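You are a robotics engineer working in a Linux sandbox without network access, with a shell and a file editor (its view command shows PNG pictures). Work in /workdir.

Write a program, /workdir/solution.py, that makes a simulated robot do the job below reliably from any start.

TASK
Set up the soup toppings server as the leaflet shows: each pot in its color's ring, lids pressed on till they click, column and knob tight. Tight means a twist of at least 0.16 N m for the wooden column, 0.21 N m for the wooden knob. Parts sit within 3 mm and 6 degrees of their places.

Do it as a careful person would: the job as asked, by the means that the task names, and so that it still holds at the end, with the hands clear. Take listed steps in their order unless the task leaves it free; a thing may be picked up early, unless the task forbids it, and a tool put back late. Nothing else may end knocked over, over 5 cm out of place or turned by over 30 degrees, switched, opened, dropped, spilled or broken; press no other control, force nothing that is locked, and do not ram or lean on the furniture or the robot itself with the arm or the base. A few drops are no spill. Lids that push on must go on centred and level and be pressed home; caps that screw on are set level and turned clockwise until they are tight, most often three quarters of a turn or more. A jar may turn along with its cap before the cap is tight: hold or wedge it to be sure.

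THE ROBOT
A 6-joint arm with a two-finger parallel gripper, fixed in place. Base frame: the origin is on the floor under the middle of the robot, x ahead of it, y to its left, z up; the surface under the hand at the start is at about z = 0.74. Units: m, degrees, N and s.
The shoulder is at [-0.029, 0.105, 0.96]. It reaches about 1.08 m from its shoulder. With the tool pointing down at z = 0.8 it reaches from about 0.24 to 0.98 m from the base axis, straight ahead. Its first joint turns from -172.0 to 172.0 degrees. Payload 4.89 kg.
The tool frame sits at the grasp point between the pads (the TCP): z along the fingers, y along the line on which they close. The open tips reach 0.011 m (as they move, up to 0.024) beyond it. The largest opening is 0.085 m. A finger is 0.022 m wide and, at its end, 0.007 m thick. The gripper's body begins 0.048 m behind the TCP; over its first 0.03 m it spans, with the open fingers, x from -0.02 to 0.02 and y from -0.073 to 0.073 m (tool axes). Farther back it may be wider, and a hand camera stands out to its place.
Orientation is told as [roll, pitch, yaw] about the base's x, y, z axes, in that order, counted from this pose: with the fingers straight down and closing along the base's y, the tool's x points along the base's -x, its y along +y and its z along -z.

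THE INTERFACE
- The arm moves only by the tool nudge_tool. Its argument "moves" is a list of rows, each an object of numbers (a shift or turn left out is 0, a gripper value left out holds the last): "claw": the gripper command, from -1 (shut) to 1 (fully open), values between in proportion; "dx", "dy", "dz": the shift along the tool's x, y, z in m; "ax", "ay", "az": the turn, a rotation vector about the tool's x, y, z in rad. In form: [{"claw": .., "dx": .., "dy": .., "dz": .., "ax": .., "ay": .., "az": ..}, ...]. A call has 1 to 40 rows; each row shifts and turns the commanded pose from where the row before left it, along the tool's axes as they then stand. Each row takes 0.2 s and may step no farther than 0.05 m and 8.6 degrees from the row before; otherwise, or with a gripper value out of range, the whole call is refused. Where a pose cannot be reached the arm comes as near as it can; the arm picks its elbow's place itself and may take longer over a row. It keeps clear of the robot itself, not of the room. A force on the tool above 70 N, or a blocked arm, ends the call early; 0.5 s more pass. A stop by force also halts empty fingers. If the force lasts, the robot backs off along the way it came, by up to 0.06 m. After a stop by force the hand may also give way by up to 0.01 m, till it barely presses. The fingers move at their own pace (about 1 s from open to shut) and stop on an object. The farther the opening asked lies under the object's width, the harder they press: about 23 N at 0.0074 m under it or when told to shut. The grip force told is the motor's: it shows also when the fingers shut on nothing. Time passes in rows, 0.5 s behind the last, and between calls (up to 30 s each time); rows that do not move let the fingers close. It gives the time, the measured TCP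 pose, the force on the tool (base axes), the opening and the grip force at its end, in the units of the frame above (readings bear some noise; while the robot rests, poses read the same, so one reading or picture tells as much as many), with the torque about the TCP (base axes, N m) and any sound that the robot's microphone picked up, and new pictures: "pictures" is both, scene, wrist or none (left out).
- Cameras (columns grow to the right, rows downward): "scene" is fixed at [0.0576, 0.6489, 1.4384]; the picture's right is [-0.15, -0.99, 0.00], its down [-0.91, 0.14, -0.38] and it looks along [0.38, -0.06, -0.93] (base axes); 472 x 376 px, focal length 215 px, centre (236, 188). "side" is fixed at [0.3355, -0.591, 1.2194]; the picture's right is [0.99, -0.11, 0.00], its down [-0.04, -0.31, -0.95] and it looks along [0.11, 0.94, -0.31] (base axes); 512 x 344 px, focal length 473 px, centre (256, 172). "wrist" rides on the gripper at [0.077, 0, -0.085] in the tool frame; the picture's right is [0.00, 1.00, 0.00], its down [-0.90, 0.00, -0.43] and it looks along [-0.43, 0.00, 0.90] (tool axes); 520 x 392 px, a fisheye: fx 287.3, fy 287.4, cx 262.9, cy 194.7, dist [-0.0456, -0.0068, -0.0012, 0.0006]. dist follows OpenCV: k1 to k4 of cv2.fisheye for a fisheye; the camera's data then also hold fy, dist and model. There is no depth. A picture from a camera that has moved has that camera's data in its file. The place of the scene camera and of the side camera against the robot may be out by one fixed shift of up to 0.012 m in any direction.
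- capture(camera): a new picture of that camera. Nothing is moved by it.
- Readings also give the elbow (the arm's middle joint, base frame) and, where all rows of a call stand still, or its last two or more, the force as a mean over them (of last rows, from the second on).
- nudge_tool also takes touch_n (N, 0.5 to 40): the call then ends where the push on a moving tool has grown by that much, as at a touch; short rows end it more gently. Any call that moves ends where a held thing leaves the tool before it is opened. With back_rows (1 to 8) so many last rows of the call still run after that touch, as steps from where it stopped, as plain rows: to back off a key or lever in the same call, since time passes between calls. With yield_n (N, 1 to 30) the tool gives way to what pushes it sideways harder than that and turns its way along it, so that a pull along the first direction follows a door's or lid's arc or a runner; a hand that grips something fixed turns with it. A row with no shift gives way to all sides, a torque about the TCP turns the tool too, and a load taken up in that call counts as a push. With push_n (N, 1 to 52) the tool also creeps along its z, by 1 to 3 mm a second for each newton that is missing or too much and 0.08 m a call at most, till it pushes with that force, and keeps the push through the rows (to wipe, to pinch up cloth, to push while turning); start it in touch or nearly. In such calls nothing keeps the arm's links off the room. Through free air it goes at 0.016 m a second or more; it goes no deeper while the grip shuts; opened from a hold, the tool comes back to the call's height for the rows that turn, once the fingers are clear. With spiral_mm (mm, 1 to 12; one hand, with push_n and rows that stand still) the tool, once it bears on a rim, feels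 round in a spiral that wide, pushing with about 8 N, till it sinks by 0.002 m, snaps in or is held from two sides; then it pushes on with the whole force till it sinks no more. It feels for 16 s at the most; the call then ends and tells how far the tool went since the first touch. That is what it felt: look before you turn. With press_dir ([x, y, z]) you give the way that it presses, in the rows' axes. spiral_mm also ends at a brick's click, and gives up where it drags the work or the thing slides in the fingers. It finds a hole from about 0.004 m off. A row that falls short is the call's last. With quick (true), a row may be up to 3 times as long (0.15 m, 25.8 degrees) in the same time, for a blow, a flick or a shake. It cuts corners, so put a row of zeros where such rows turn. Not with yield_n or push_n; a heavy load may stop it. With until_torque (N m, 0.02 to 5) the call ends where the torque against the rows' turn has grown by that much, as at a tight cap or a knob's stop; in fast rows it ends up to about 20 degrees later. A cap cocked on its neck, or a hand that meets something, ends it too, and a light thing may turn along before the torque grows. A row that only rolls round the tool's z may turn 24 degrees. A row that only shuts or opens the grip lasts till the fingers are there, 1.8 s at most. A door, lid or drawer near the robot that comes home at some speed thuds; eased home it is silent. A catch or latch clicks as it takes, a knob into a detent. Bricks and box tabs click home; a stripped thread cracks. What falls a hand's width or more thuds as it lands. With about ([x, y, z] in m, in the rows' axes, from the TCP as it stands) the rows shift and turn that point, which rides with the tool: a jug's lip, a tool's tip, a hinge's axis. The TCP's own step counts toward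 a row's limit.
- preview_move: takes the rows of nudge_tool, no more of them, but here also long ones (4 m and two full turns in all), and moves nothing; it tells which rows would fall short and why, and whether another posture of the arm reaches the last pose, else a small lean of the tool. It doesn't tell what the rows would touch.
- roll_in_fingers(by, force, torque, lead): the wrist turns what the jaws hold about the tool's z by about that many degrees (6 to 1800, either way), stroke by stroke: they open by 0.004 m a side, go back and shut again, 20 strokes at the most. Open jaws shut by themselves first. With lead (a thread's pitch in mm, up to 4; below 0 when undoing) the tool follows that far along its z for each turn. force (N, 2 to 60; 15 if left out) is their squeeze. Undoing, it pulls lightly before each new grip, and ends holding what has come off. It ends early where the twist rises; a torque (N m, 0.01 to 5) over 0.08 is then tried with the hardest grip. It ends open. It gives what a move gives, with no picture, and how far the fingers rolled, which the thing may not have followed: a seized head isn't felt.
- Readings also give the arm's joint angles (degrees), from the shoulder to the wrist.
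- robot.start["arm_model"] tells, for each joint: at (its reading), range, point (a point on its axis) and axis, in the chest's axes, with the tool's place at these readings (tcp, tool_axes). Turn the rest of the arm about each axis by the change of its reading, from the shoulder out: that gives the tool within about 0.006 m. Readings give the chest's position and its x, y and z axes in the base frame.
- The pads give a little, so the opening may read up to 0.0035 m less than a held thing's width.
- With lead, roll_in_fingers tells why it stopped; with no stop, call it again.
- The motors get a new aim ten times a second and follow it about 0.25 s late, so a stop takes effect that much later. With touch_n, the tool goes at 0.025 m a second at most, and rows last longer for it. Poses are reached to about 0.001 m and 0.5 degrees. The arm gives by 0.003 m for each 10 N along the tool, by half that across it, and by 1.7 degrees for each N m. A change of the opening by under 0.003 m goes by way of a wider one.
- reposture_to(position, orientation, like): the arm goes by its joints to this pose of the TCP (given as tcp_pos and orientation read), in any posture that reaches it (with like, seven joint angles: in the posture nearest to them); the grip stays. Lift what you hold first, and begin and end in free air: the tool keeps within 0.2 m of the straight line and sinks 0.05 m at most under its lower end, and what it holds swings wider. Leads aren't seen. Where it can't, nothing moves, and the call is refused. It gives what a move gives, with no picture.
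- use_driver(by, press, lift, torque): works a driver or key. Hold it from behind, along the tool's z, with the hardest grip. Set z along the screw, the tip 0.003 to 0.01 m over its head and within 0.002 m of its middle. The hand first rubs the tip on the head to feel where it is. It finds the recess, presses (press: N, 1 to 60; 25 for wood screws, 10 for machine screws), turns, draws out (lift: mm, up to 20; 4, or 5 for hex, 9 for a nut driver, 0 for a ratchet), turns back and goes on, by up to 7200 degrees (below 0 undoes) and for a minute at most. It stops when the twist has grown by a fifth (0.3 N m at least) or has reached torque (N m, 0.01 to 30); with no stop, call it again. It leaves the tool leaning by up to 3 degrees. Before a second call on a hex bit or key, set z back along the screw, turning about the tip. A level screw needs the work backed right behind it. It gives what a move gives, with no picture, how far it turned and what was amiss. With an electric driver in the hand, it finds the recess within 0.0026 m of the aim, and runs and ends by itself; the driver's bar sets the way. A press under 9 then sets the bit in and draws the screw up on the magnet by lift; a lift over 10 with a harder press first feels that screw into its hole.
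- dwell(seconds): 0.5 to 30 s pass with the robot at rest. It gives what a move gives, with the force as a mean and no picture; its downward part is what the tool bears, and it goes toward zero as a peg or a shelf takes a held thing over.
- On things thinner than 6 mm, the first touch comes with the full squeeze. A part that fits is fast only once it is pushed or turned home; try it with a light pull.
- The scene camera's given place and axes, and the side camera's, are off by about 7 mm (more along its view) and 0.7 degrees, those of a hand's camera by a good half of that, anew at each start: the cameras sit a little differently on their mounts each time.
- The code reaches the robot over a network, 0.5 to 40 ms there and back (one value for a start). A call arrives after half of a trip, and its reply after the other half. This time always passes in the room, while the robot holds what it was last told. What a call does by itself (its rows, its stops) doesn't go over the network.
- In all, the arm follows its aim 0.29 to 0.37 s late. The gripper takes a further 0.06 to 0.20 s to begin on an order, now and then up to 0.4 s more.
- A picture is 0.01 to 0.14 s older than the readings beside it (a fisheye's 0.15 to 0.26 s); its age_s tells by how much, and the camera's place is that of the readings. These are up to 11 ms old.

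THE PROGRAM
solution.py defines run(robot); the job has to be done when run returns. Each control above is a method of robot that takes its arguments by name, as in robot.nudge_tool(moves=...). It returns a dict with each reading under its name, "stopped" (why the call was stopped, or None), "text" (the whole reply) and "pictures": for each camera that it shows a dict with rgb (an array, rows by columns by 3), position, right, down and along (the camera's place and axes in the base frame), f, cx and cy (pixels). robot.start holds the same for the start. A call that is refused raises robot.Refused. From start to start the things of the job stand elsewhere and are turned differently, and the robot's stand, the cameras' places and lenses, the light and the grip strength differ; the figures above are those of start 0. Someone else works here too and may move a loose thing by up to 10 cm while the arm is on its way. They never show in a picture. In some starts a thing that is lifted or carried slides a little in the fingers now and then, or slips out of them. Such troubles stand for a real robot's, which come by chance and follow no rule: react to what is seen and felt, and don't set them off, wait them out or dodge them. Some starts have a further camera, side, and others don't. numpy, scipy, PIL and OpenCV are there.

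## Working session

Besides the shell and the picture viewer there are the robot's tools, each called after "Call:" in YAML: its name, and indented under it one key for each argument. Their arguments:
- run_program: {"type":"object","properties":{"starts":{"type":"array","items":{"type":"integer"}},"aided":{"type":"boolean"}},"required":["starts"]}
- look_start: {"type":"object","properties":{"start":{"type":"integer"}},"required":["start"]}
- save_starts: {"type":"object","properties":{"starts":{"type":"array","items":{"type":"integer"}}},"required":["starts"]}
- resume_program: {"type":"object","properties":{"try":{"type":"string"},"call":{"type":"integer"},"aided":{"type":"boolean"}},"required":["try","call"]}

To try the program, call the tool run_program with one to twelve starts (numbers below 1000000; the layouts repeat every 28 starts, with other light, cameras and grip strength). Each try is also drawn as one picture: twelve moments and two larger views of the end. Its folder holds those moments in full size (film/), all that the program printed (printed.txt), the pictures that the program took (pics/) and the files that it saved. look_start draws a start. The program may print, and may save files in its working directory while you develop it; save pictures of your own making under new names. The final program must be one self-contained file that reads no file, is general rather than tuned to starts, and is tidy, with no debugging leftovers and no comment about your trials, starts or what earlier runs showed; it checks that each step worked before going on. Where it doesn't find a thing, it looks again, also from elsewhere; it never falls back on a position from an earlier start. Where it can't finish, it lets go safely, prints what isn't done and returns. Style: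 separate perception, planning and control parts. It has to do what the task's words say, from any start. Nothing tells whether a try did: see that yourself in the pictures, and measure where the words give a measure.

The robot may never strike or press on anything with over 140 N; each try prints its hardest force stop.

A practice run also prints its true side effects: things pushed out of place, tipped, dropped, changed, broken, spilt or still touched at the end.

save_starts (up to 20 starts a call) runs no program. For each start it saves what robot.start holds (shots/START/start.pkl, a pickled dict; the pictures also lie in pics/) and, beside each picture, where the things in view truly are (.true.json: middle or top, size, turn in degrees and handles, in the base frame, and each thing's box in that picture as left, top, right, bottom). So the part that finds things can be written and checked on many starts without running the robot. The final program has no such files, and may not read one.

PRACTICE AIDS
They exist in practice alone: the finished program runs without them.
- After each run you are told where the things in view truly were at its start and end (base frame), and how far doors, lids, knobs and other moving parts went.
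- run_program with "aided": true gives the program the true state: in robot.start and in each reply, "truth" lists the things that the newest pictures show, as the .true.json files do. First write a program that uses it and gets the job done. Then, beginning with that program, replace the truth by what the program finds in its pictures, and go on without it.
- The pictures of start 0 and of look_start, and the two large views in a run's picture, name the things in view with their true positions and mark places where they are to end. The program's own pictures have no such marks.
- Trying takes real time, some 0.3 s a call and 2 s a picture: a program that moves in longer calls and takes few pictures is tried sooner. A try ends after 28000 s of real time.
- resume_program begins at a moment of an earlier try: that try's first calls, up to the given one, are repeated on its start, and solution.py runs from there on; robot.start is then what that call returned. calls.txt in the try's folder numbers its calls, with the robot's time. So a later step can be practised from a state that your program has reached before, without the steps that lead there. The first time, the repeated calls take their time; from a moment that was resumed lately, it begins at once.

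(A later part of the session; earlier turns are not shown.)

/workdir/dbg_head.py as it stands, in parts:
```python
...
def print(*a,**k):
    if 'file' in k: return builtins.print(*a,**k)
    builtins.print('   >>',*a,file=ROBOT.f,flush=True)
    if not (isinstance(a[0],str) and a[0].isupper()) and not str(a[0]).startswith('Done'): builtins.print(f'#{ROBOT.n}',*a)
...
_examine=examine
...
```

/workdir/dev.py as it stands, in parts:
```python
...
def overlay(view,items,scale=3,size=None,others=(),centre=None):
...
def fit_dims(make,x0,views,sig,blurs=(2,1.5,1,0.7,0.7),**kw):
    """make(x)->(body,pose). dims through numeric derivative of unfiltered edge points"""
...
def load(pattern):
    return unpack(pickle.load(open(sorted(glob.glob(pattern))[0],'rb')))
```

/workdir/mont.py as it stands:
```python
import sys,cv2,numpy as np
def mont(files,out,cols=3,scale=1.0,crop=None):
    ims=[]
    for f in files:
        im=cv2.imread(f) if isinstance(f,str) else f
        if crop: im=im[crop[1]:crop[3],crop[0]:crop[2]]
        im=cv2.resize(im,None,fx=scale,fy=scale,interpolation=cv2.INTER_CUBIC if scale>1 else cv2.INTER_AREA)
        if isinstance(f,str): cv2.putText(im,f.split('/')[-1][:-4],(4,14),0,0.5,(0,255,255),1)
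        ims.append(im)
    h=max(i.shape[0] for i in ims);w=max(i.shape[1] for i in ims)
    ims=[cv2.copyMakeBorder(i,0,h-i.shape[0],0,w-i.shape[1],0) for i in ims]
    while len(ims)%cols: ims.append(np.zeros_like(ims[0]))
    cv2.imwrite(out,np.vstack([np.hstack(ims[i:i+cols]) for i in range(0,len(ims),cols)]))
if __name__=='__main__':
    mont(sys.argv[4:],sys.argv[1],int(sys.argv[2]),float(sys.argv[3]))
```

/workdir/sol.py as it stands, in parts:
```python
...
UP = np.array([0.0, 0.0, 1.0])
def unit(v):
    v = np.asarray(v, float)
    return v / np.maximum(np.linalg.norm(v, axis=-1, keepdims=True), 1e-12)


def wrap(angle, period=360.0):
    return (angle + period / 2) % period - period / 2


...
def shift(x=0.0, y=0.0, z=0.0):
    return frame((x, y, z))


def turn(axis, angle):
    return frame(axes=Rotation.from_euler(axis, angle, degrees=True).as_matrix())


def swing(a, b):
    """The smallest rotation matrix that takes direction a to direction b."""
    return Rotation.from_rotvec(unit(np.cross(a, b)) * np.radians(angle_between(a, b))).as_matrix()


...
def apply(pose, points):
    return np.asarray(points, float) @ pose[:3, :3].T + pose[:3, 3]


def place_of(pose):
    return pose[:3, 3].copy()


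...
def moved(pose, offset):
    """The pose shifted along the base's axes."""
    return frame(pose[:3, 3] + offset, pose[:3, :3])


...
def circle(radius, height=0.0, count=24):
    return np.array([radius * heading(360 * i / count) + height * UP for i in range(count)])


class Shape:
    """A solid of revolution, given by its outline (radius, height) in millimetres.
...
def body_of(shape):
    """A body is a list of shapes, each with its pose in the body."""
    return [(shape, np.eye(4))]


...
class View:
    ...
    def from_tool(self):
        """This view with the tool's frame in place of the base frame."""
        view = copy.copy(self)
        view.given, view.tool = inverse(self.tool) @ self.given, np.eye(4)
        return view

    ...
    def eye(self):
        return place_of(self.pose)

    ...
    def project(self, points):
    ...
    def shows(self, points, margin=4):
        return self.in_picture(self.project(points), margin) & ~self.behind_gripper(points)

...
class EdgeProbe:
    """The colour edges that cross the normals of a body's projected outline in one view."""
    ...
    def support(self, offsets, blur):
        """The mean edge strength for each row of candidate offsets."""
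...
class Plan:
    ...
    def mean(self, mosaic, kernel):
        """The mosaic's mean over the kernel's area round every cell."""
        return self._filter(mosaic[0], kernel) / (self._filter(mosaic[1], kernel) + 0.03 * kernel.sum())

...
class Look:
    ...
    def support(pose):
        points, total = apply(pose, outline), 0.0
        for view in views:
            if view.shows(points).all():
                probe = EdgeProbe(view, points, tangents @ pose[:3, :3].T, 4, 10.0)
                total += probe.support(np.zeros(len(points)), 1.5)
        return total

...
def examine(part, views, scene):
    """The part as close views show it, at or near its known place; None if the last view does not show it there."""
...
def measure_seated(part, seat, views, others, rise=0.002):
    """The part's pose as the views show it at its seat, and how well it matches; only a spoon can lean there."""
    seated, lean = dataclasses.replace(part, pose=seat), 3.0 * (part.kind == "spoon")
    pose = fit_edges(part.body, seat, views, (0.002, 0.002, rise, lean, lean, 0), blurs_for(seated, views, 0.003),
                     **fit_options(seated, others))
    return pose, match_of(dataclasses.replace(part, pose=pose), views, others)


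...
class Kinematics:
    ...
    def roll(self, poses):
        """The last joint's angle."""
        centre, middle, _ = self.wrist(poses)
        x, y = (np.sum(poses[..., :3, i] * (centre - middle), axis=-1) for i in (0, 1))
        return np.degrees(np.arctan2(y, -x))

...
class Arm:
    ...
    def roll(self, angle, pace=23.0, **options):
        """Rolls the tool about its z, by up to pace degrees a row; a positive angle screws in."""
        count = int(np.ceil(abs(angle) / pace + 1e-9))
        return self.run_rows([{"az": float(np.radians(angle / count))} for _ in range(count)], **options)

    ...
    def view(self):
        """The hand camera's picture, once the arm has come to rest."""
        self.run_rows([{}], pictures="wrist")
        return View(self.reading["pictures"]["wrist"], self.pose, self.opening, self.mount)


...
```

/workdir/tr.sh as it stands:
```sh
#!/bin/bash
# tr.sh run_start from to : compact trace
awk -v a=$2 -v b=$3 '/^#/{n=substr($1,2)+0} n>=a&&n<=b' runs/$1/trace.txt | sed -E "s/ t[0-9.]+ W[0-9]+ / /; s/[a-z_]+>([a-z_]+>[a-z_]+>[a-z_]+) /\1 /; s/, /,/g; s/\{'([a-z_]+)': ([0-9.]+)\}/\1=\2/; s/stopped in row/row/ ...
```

View /workdir/v/a.png

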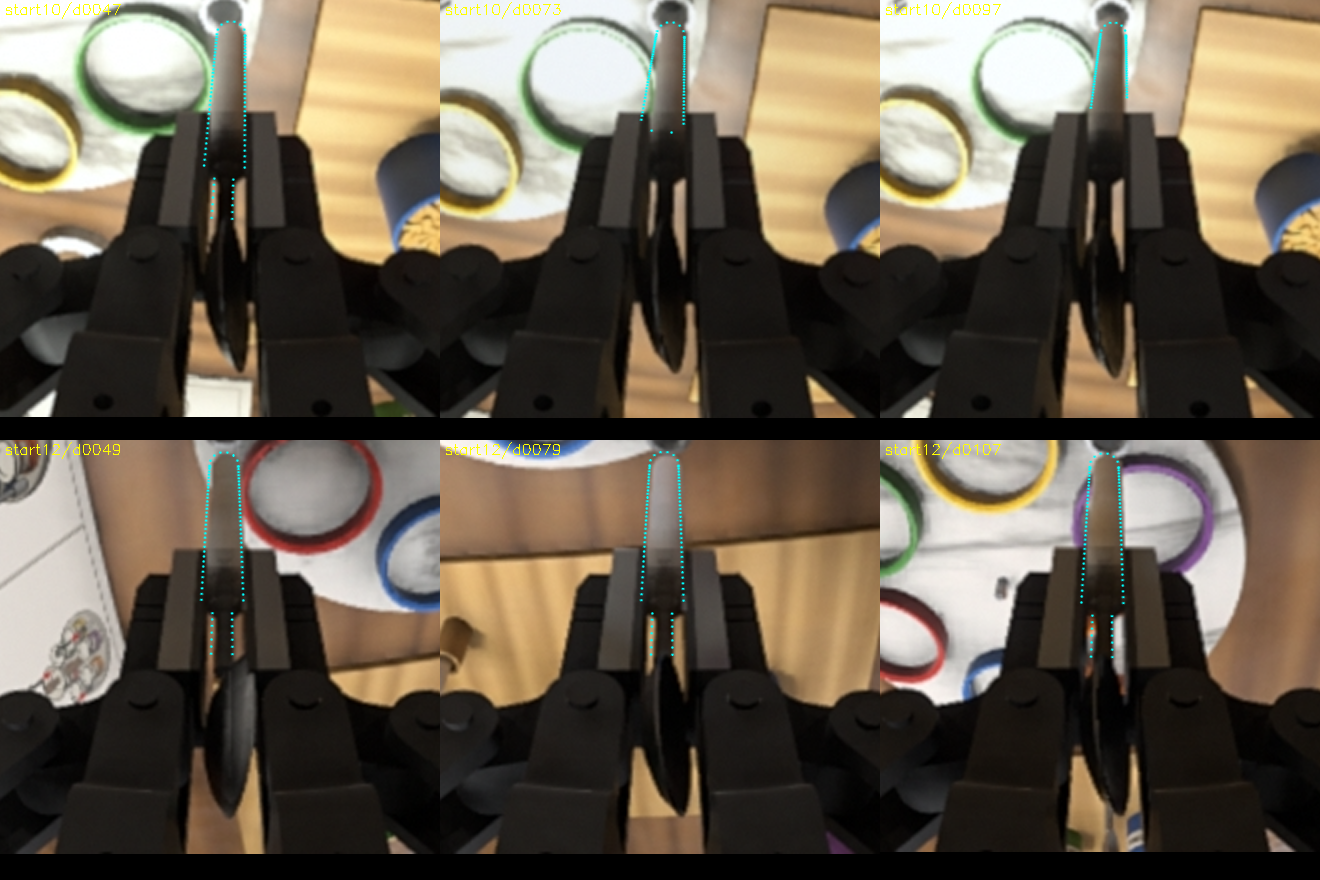

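```bash
cd /workdir && python3 - <<'E'
from dev import *
ims=[]
def sil(pose,view,axes,h=0.0995,n=40):
    A=pose[:3,:3]*axes; c=apply(pose,h*UP); e=np.linalg.solve(A,view.eye-c); d=np.linalg.norm(e)
    ring=circle(1.0,count=n)@swing(UP,e).T*np.sqrt(1-1/d**2)+e/d**2
    return ring@A.T+c
for f in sorted(glob.glob('runs/015_start1[012]/d*_examine.pkl'))[:6]:
    part,views,sc=load(f); s=examine(part,views,sc)
    pose=shift(*place_of(s.pose))@turn('z',-45)
    for v in views:
        sc_=4 if v is views[1] else 5
        im=cv2.resize(v.rgb[:,:,::-1],None,fx=sc_,fy=sc_,interpolation=cv2.INTER_CUBIC)
        for u in (v.project(sil(pose,v,np.array([0.0115,0.003,0.0155]),n=16))+.5)*sc_-.5: cv2.circle(im,(int(u[0]),int(u[1])),1,(255,255,0),-1)
        c=v.project(apply(pose,0.095*UP))*sc_
        ims.append(cv2.warpAffine(im,np.float32([[1,0,150-c[0]],[0,1,150-c[1]]]),(300,300)))
mont(ims,'v/a.png',4)
E
```

```text
(no output)
```

View /workdir/v/a.png

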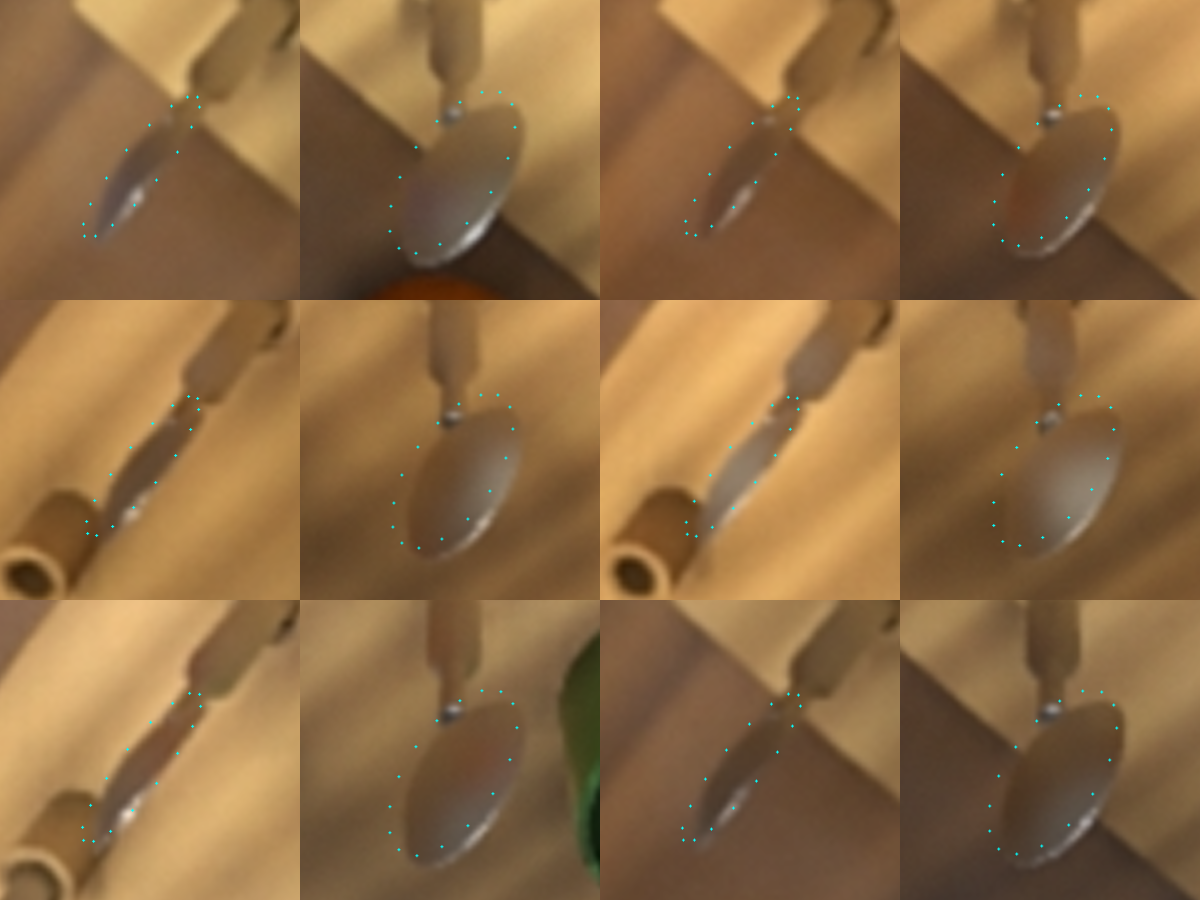

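```bash
cd /workdir && cat > t_bowl.py <<'E'
from dev import *
from scipy.optimize import minimize
D=[]
for f in sorted(glob.glob('runs/015_start1[012]/d*_examine.pkl')):
    part,views,sc=load(f); s=examine(part,views,sc); D.append((shift(*place_of(s.pose)),views))
def sil(pose,view,x,n=32):
    A=pose[:3,:3]*x[:3]/1000; c=apply(pose,np.array([0,x[3],x[4]])/1000); e=np.linalg.solve(A,view.eye-c); d=np.linalg.norm(e)
    R=swing(UP,e); ring=circle(1.0,count=n)
    return (ring@R.T*np.sqrt(1-1/d**2)+e/d**2)@A.T+c, unit(np.cross(UP,ring)@R.T@A.T)
def sup(pose,views,x,blur):
    t=0
    for v in views:
        p,tg=sil(pose,v,x); t+=EdgeProbe(v,p,tg,4,6.0).support(np.zeros(len(p)),blur)/len(p)
    return t/len(views)
x=np.array([11.5,2.5,15.5,-1.5,99.5])
for y in (-1.5,1.5):
    x[3]=y; print(y,np.mean([sup(p@turn('z',-45),v,x,1.5) for p,v in D]))
x[3]=max((-1.5,1.5),key=lambda y:np.mean([sup(p@turn('z',-45),v,np.r_[x[:3],y,x[4]],1.5) for p,v in D]))
for blur in (1.5,1.0):
    r=minimize(lambda x:-np.mean([sup(p@turn('z',-45),v,x,blur) for p,v in D]),x,method='Nelder-Mead',options=dict(maxfev=250,initial_simplex=np.r_[[x],x+np.eye(5)*0.8]));x=r.x;print(x,-r.fun)
for p,v in D:
    yaws=np.arange(0,360,3); s=np.array([sup(p@turn('z',y),v,x,1.2) for y in yaws]); s=sum(np.roll(s,k) for k in range(-2,3))/5
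    i=np.argmax(s); print(wrap(yaws[i]),round(s[i],2),round(s[np.abs(wrap(yaws-yaws[i]))>90].max(),2))
E
python3 - < t_bowl.py
```

```text
-1.5 0.4184795800159756
1.5 0.11838426326305107
[ 10.8851   3.2146  15.7162  -1.4588 100.6296] 0.4707995311468535
[ 10.801    3.7314  15.3527  -1.6251 100.7504] 0.41197519424184276
-45.0 0.42 0.16
-45.0 0.41 0.16
-42.0 0.42 0.2
-45.0 0.31 0.17
-42.0 0.42 0.18
-42.0 0.43 0.16
-45.0 0.46 0.25
```

```bash
cd /workdir && cat > t_lid.py <<'E'
from dev import *
def lid(x): return Shape([(26,0),(x[0],0),(x[0],x[1]),(x[2],x[3]),(x[4],x[3]),(x[4],9.5),(26,9.5)],rims=[1,3,4])
ims=[]
for f in sorted(glob.glob('runs/015_start[1456]/d*_seated.pkl')):
    part,seat,views=load(f)
    if part.kind!='lid': continue
    out=[]
    for rims in ([1],[3],[4]):
        def make(x): 
            return body_of(Shape([(26,0),(x[0]*1000,0),(x[0]*1000,10),(x[0]*1000-.7,11.3),(x[0]*1000-11.6,11.3),(x[0]*1000-11.6,9.5),(26,9.5)],rims=rims,sides=[])),moved(seat,[x[1],x[2],0])
        x,s=fit_dims(make,[.0293,0,0],views,[.002,.002,.002]); out.append(f'{rims} {np.round((x-[.0293,0,0])*1000,1)}')
    print(f[5:22],*out)
    ims.append(overlay(views[0],[(part.body,seat)],3,440,centre=part.middle))
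mont(ims[:6],'v/a.png',3)
E
python3 - < t_lid.py
```

```text
015_start1/d0099_ [1] [-0.1 -0.  -0.1] [3] [ 0.1 -0.1  0.1] [4] [-0.1 -0.3  0.1]
015_start1/d0141_ [1] [ 0.1 -0.1  0.1] [3] [0.  0.  0.3] [4] [ 0.  -0.1  0.5]
015_start4/d0085_ [1] [-0.3 -0.3 -0. ] [3] [-0.6 -0.  -0. ] [4] [-0.7  0.1 -0. ]
015_start4/d0131_ [1] [-0.1 -0.1 -0.1] [3] [ 0.   0.6 -0.2] [4] [-0.4  0.3 -0.2]
015_start5/d0116_ [1] [-0.   0.1 -0. ] [3] [0.  0.1 0.5] [4] [-0.1  0.3  0.4]
015_start5/d0168_ [1] [-0.1 -0.  -0.1] [3] [-0.2  0.1  0.7] [4] [-0.4  0.1  0.3]
015_start6/d0088_ [1] [-0.3 -0.1 -0.3] [3] [0.1 0.2 0.5] [4] [-0.7  0.1  0.1]
015_start6/d0137_ [1] [-0.3 -0.  -0.3] [3] [0.3 0.1 0.6] [4] [-0.5  0.1  0.1]
```

View /workdir/v/a.png

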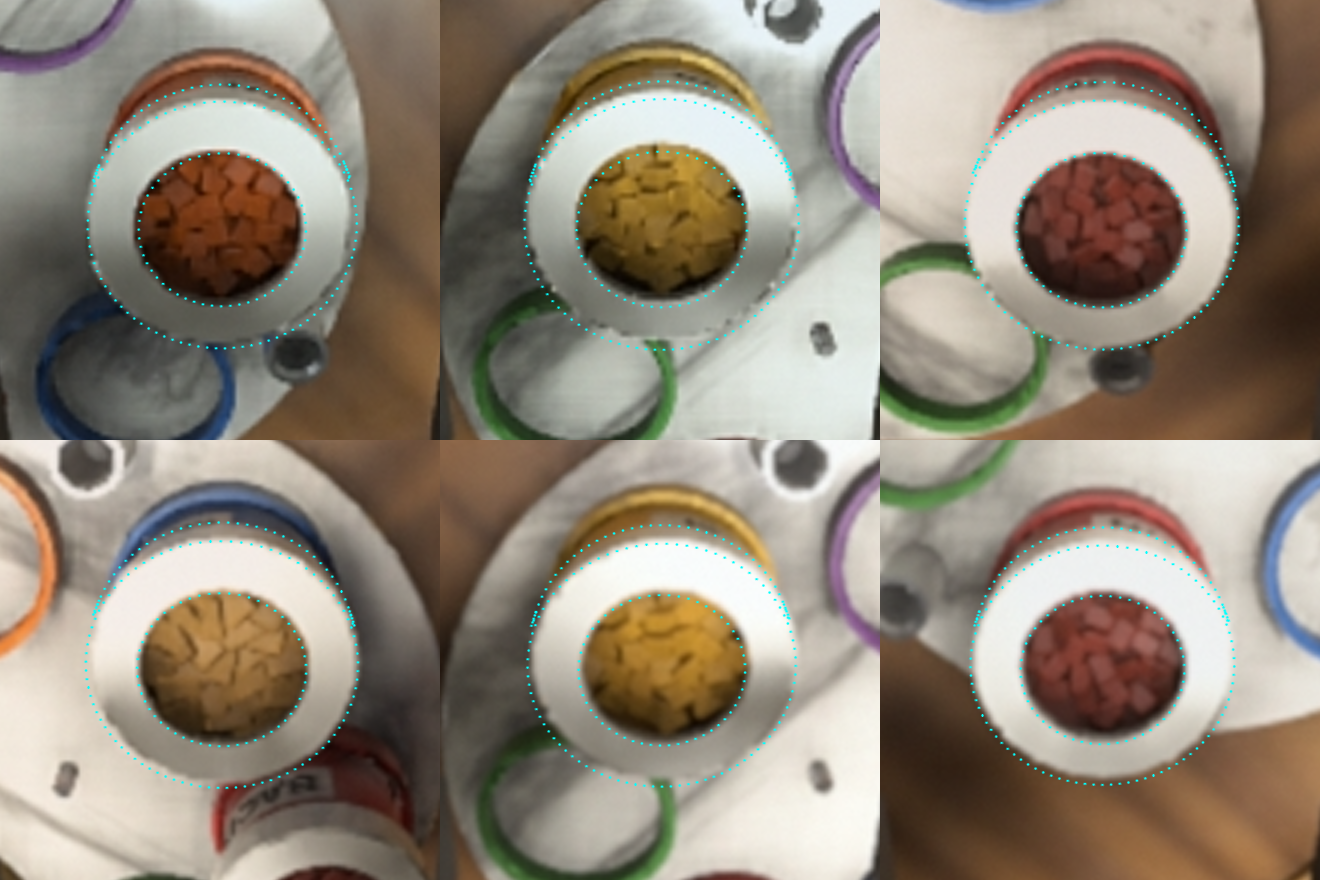

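```bash
cd /workdir && cat > t_lid.py <<'E'
from dev import *
from scipy.optimize import minimize
def rimsup(pose,v,r,h,far=None):
    ring=circle(1.0,count=72); p=apply(pose,ring*r/1000+h/1000*UP); t=np.cross(UP,ring)@pose[:3,:3].T
    k=v.shows(p)
    if far is not None: k&=((ring@pose[:3,:3].T)@unit((v.eye-place_of(pose))*(1,1,0)))>0.5
    return EdgeProbe(v,p[k],t[k],4,10.).support(np.zeros(k.sum()),1.2)/max(k.sum(),1)
sets={'seated':[],'table':[],'hold':[]}
for f in sorted(glob.glob('runs/015_start[1456]/d*_seated.pkl')):
    part,seat,views=load(f)
    if part.kind=='lid': sets['seated'].append((seat,views[0]))
for f in sorted(glob.glob('runs/015_start[1456]/d*_examine.pkl')):
    part,views,sc=load(f)
    if part.kind=='lid':
        s=examine(part,views,sc); print(place_of(s.pose),round(s.match,2),end='; ')
        sets['table']+=[(s.pose,v) for v in views]
for f in sorted(glob.glob('runs/015_start[1456]/d*_hold.pkl')):
    part,hold,v=load(f)
    if part.kind=='lid': sets['hold'].append((hold,v.from_tool()))
print()
for n,D in sets.items():
    for r,h in ((28.6,11.3),(17.7,11.3)):
        R=np.arange(r-1.2,r+1.3,0.3);H=np.arange(7,13,0.5)
        g=np.array([[np.mean([rimsup(p,v,a,b) for p,v in D]) for b in H] for a in R]); i,j=np.unravel_index(g.argmax(),g.shape)
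        print(n,round(R[i],1),H[j],g.max().round(2),end=' | ')
    H=np.arange(-4,4,0.5); g=[np.mean([rimsup(p,v,29.2,b,True) for p,v in D]) for b in H]; print('foot',H[np.argmax(g)],np.max(g).round(2))
E
python3 - < t_lid.py
```

```text
[0.6638 0.2635 0.7481] 0.63; [0.7209 0.1312 0.7481] 0.69; [0.3967 0.2216 0.7402] 0.65; [ 0.5011 -0.0098  0.7402] 0.64; [0.8941 0.1695 0.7404] 0.65; [0.5678 0.2461 0.7484] 0.61; [0.6805 0.1245 0.7403] 0.67; [0.8142 0.238  0.7403] 0.67; 
seated 28.6 9.0 0.66 | seated 17.7 9.5 0.78 | foot 0.5 0.63
table 28.6 10.5 0.93 | table 17.4 11.0 0.93 | foot 3.5 0.39
hold 28.3 10.5 0.64 | hold 16.8 10.0 0.59 | foot 2.0 0.74
```

```bash
cd /workdir && cat > t_rim.py <<'E'
from dev import *
def rimsup(pose,v,r,h,others=()):
    ring=circle(1.0,count=72); p=apply(pose,ring*r/1000+h/1000*UP); t=np.cross(UP,ring)@pose[:3,:3].T
    k=v.shows(p)
    return EdgeProbe(v,p[k],t[k],4,10.).support(np.zeros(k.sum()),1.2)/max(k.sum(),1)
for kind,rims in (('pot',((25,47),(22.6,48))),('dish',((50,22),)),('column',((12,105),))):
    D=[]
    for f in sorted(glob.glob('runs/015_start*/d*_seated.pkl')):
        part,seat,views=load(f)
        if part.kind==kind and (len(views)==3 or kind=='column'):
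            pose,_=measure_seated(part,seat,views,[],rise=0) if kind!='column' else (seat,0)
            D+=[(pose,v) for v in views]
    D=D[:30]
    for r,h in rims:
        R=np.arange(r-.9,r+1,0.3);H=np.arange(h-2.5,h+2.1,0.5)
        g=np.array([[np.mean([rimsup(p,v,a,b) for p,v in D]) for b in H] for a in R]); i,j=np.unravel_index(g.argmax(),g.shape)
        print(kind,len(D),round(R[i],1),H[j],g.max().round(2),g[i].round(2))
E
python3 - < t_rim.py
```

```text
pot 27 24.7 44.5 0.6 [0.6  0.6  0.58 0.54 0.5  0.46 0.42 0.38 0.36 0.34]
pot 27 22.6 47.5 0.79 [0.55 0.64 0.73 0.78 0.79 0.74 0.67 0.59 0.51 0.45]
dish 27 50.3 22.0 0.7 [0.39 0.47 0.55 0.62 0.68 0.7  0.69 0.63 0.55 0.47]
column 5 12.3 104.0 0.56 [0.47 0.51 0.54 0.56 0.55 0.52 0.47 0.41 0.35 0.29]
```

```bash
cd /workdir && ./tr.sh 015_start2 100 241 | grep -E '>>|sink|insert>slide|opening|roll' | cut -c1-160 | sed -n '1,200p' | awk 'NR<=14 || /HOLD|SERVER/ || NR%4==0' | head -36; echo; ./tr.sh 015_start21 467 477 | cut -c1-200
```

```text
#102 screw_down>regrip>set_opening [0.5087,0.4867,0.8645] [-0.2,0.2,-160.4] F[0.15,0.09,0.02] T[-0.01,0.02,0.01] w0.0245 
#104 set_in>screw_down>roll until_torque=0.1 [0.5084,0.4872,0.8637] [-0.2,0.1,-130.7] F[-0.2,2.3,2.1] T[0.15,0.09,0.04] w0.0245 
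#105 screw_down>regrip>set_opening [0.5087,0.4865,0.8628] [-0.1,0.1,-130.6] F[0.09,0.4,0.66] T[0.0,0.02,0.0] w0.0381 
#106 screw_down>regrip>roll [0.5091,0.4867,0.8635] [0.2,-0.1,-160.2] F[-0.6,0.7,0.6] T[-0.05,-0.01,0.0] w0.0381 
#109 screw_down>regrip>set_opening [0.5087,0.4867,0.8637] [-0.3,-0.2,-160.2] F[-0.59,0.55,0.25] T[0.05,0.0,0.01] w0.0244 
#111 set_in>screw_down>roll until_torque=0.1 [0.5084,0.4871,0.8628] [-0.1,0.2,-130.4] F[0.4,2.8,2.4] T[-0.02,0.0,-0.01] w0.0244 
#112 screw_down>regrip>set_opening [0.5086,0.4863,0.8617] [-0.1,0.3,-130.4] F[-0.16,1.04,0.6] T[-0.01,0.0,0.02] w0.038 
#113 screw_down>regrip>roll [0.5085,0.4867,0.8622] [-0.2,-0.1,-159.7] F[-0.1,-0.8,0.2] T[-0.01,0.01,-0.01] w0.038 
#116 screw_down>regrip>set_opening [0.5085,0.4867,0.8624] [-0.3,-0.1,-160.3] F[-0.12,0.66,-0.04] T[0.04,0.02,0.03] w0.0241 
#118 set_in>screw_down>roll until_torque=0.1 [0.5074,0.4857,0.862] [-0.1,0.0,78.9] F[-0.5,1.7,-0.3] T[0.02,-0.01,-0.17] w0.0241 row 8: the torque grew by the am
#119 tighten>regrip>set_opening [0.5074,0.4857,0.862] [-0.1,0.0,79.5] F[0.09,0.39,0.08] T[-0.01,0.02,-0.02] w0.0382 
#120 tighten>regrip>roll [0.5074,0.4857,0.8621] [-0.1,0.0,49.8] F[-0.5,-0.3,0.5] T[0.01,-0.02,-0.01] w0.0382 
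#123 tighten>regrip>set_opening [0.5079,0.4869,0.8621] [0.0,0.0,50.1] F[-1.16,1.05,0.36] T[0.01,0.03,0.0] w0.0244 
#124 screw_down>tighten>roll until_torque=0.16 [0.5079,0.4869,0.8621] [0.0,0.0,48.2] F[-1.1,0.9,0.1] T[-0.03,-0.02,-0.19] w0.0244 row 3: the torque grew by the 
#130 screw_down>tighten>roll [0.5079,0.487,0.8621] [0.0,0.0,44.2] F[0.0,0.2,0.6] T[0.02,-0.01,0.24] w0.0244 
#145 set_in>let_go>set_opening [0.508,0.487,0.8621] [0.0,0.0,38.7] F[0.19,-0.22,0.1] T[0.02,-0.02,0.05] w0.0309 
 >> EXAMINE dish [0.355 0.2535 0.7407] [-0.4 -0.7 -0.4] t0 m0.44
 >> HOLD dish [4.2 0.2 1.4] 2.1 m0.30
 >> SERVER [ 0.8 -0.7 0. ] -0.13 0.64
#180 insert>sink>slide touch_n=3.0 [0.5585,0.4621,0.9134] [39.1,2.2,57.6] F[-0.4,0.2,-0.5] T[-0.04,-0.03,0.0] w0.0044 row 4: touch 
#202 insert>sink>slide touch_n=3.0 [0.5592,0.4616,0.9127] [39.2,2.1,57.4] F[0.5,0.3,-0.3] T[-0.02,-0.06,-0.01] w0.0037 row 4: touch 
#216 insert>sink>slide touch_n=3.0 [0.5554,0.462,0.914] [38.2,2.1,57.4] F[-0.4,-0.1,-0.1] T[-0.04,-0.06,-0.03] w0.0037 row 3: touch 
 >> HOLD dish [-3.9 -0.4 0.6] 1.6 m0.36
 >> SERVER [ 0.6 -0.7 -0. ] -0.18 0.66
#231 insert>sink>slide touch_n=3.0 [0.5526,0.4564,0.9118] [38.6,0.3,55.8] F[-0.3,0.8,-0.4] T[-0.01,-0.07,-0.02] w0.0037 row 6: touch 
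 >> SEATED dish [ 0.1 -1.8 0.7] 0.0 0.28
 >> GRIP dish cost 7.2 pitch 38 open 0.016 turn 180

#467 look_at>look_from>view [0.563,0.5136,1.02] [-0.3,-9.9,4.7] F[-0.2,0.15,-0.4] T[-0.02,-0.04,0.03] w0.0847 PIC 
 >> SEATED dish [-0.9 1.1 0.5] 0.0 0.3
 >> The dish does not sit right; taking it again.
 >> GRIP dish cost 7.2 pitch 38 open 0.016 turn 60
#468 look_from>travel [0.5511,0.5759,1.0255] [-38.1,-0.1,26.9] F[-0.3,0.4,0.2] T[0.02,-0.01,0.0] w0.0597 
#469 inspect>look_from>view [0.5513,0.576,1.0254] [-38.1,-0.1,26.8] F[0.14,0.56,0.09] T[0.0,0.02,-0.02] w0.0597 PIC 
#470 look_from>travel [0.5386,0.6055,0.9538] [-37.9,0.1,26.8] F[-1.1,0.5,-0.8] T[0.02,-0.01,0.01] w0.0597 
#471 inspect>look_from>view [0.5386,0.6055,0.9543] [-37.8,0.1,26.8] F[0.14,-0.1,-0.13] T[-0.01,0.0,0.0] w0.0597 PIC 
 >> EXAMINE dish [0.5817 0.5174 0.8673] [-0. 0.1 -0. ] t0 m0.31
 >> GRIP dish cost 7.2 pitch 38 open 0.016 turn 60
#472 grasp>travel [0.5382,0.6026,0.9518] [-38.1,-0.1,26.7] F[0.2,-0.6,0.0] T[-0.01,0.0,0.01] w0.0158 
#473 take>grasp touch_n=3 [0.5566,0.5659,0.8998] [-38.1,-0.1,26.7] F[0.6,0.1,-0.3] T[0.01,0.0,0.0] w0.0158 
#474 grasp>settle touch_n=4 [0.5585,0.565,0.8969] [-37.7,0.2,26.7] F[0.2,0.7,-0.1] T[0.0,0.0,0.02] w0.0158 
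#475 take>grasp>set_opening [0.5585,0.5647,0.8977] [-37.9,0.1,26.7] F[0.42,-0.63,1.29] T[-0.13,-0.07,0.03] w0.0046 
#476 take>lift [0.557,0.5643,0.9326] [-37.7,0.2,26.7] F[0.1,0.8,-0.3] T[-0.02,0.03,0.03] w0.0 row 4: the held thing left the tool 
 >> The dish slipped out of the fingers; looking for it.
#477 look_from>travel [0.5374,0.5625,0.9605] [0.2,0.1,3.5] F[-0.2,-0.2,0.4] T[0.0,0.0,-0.01] w0.0851 
```

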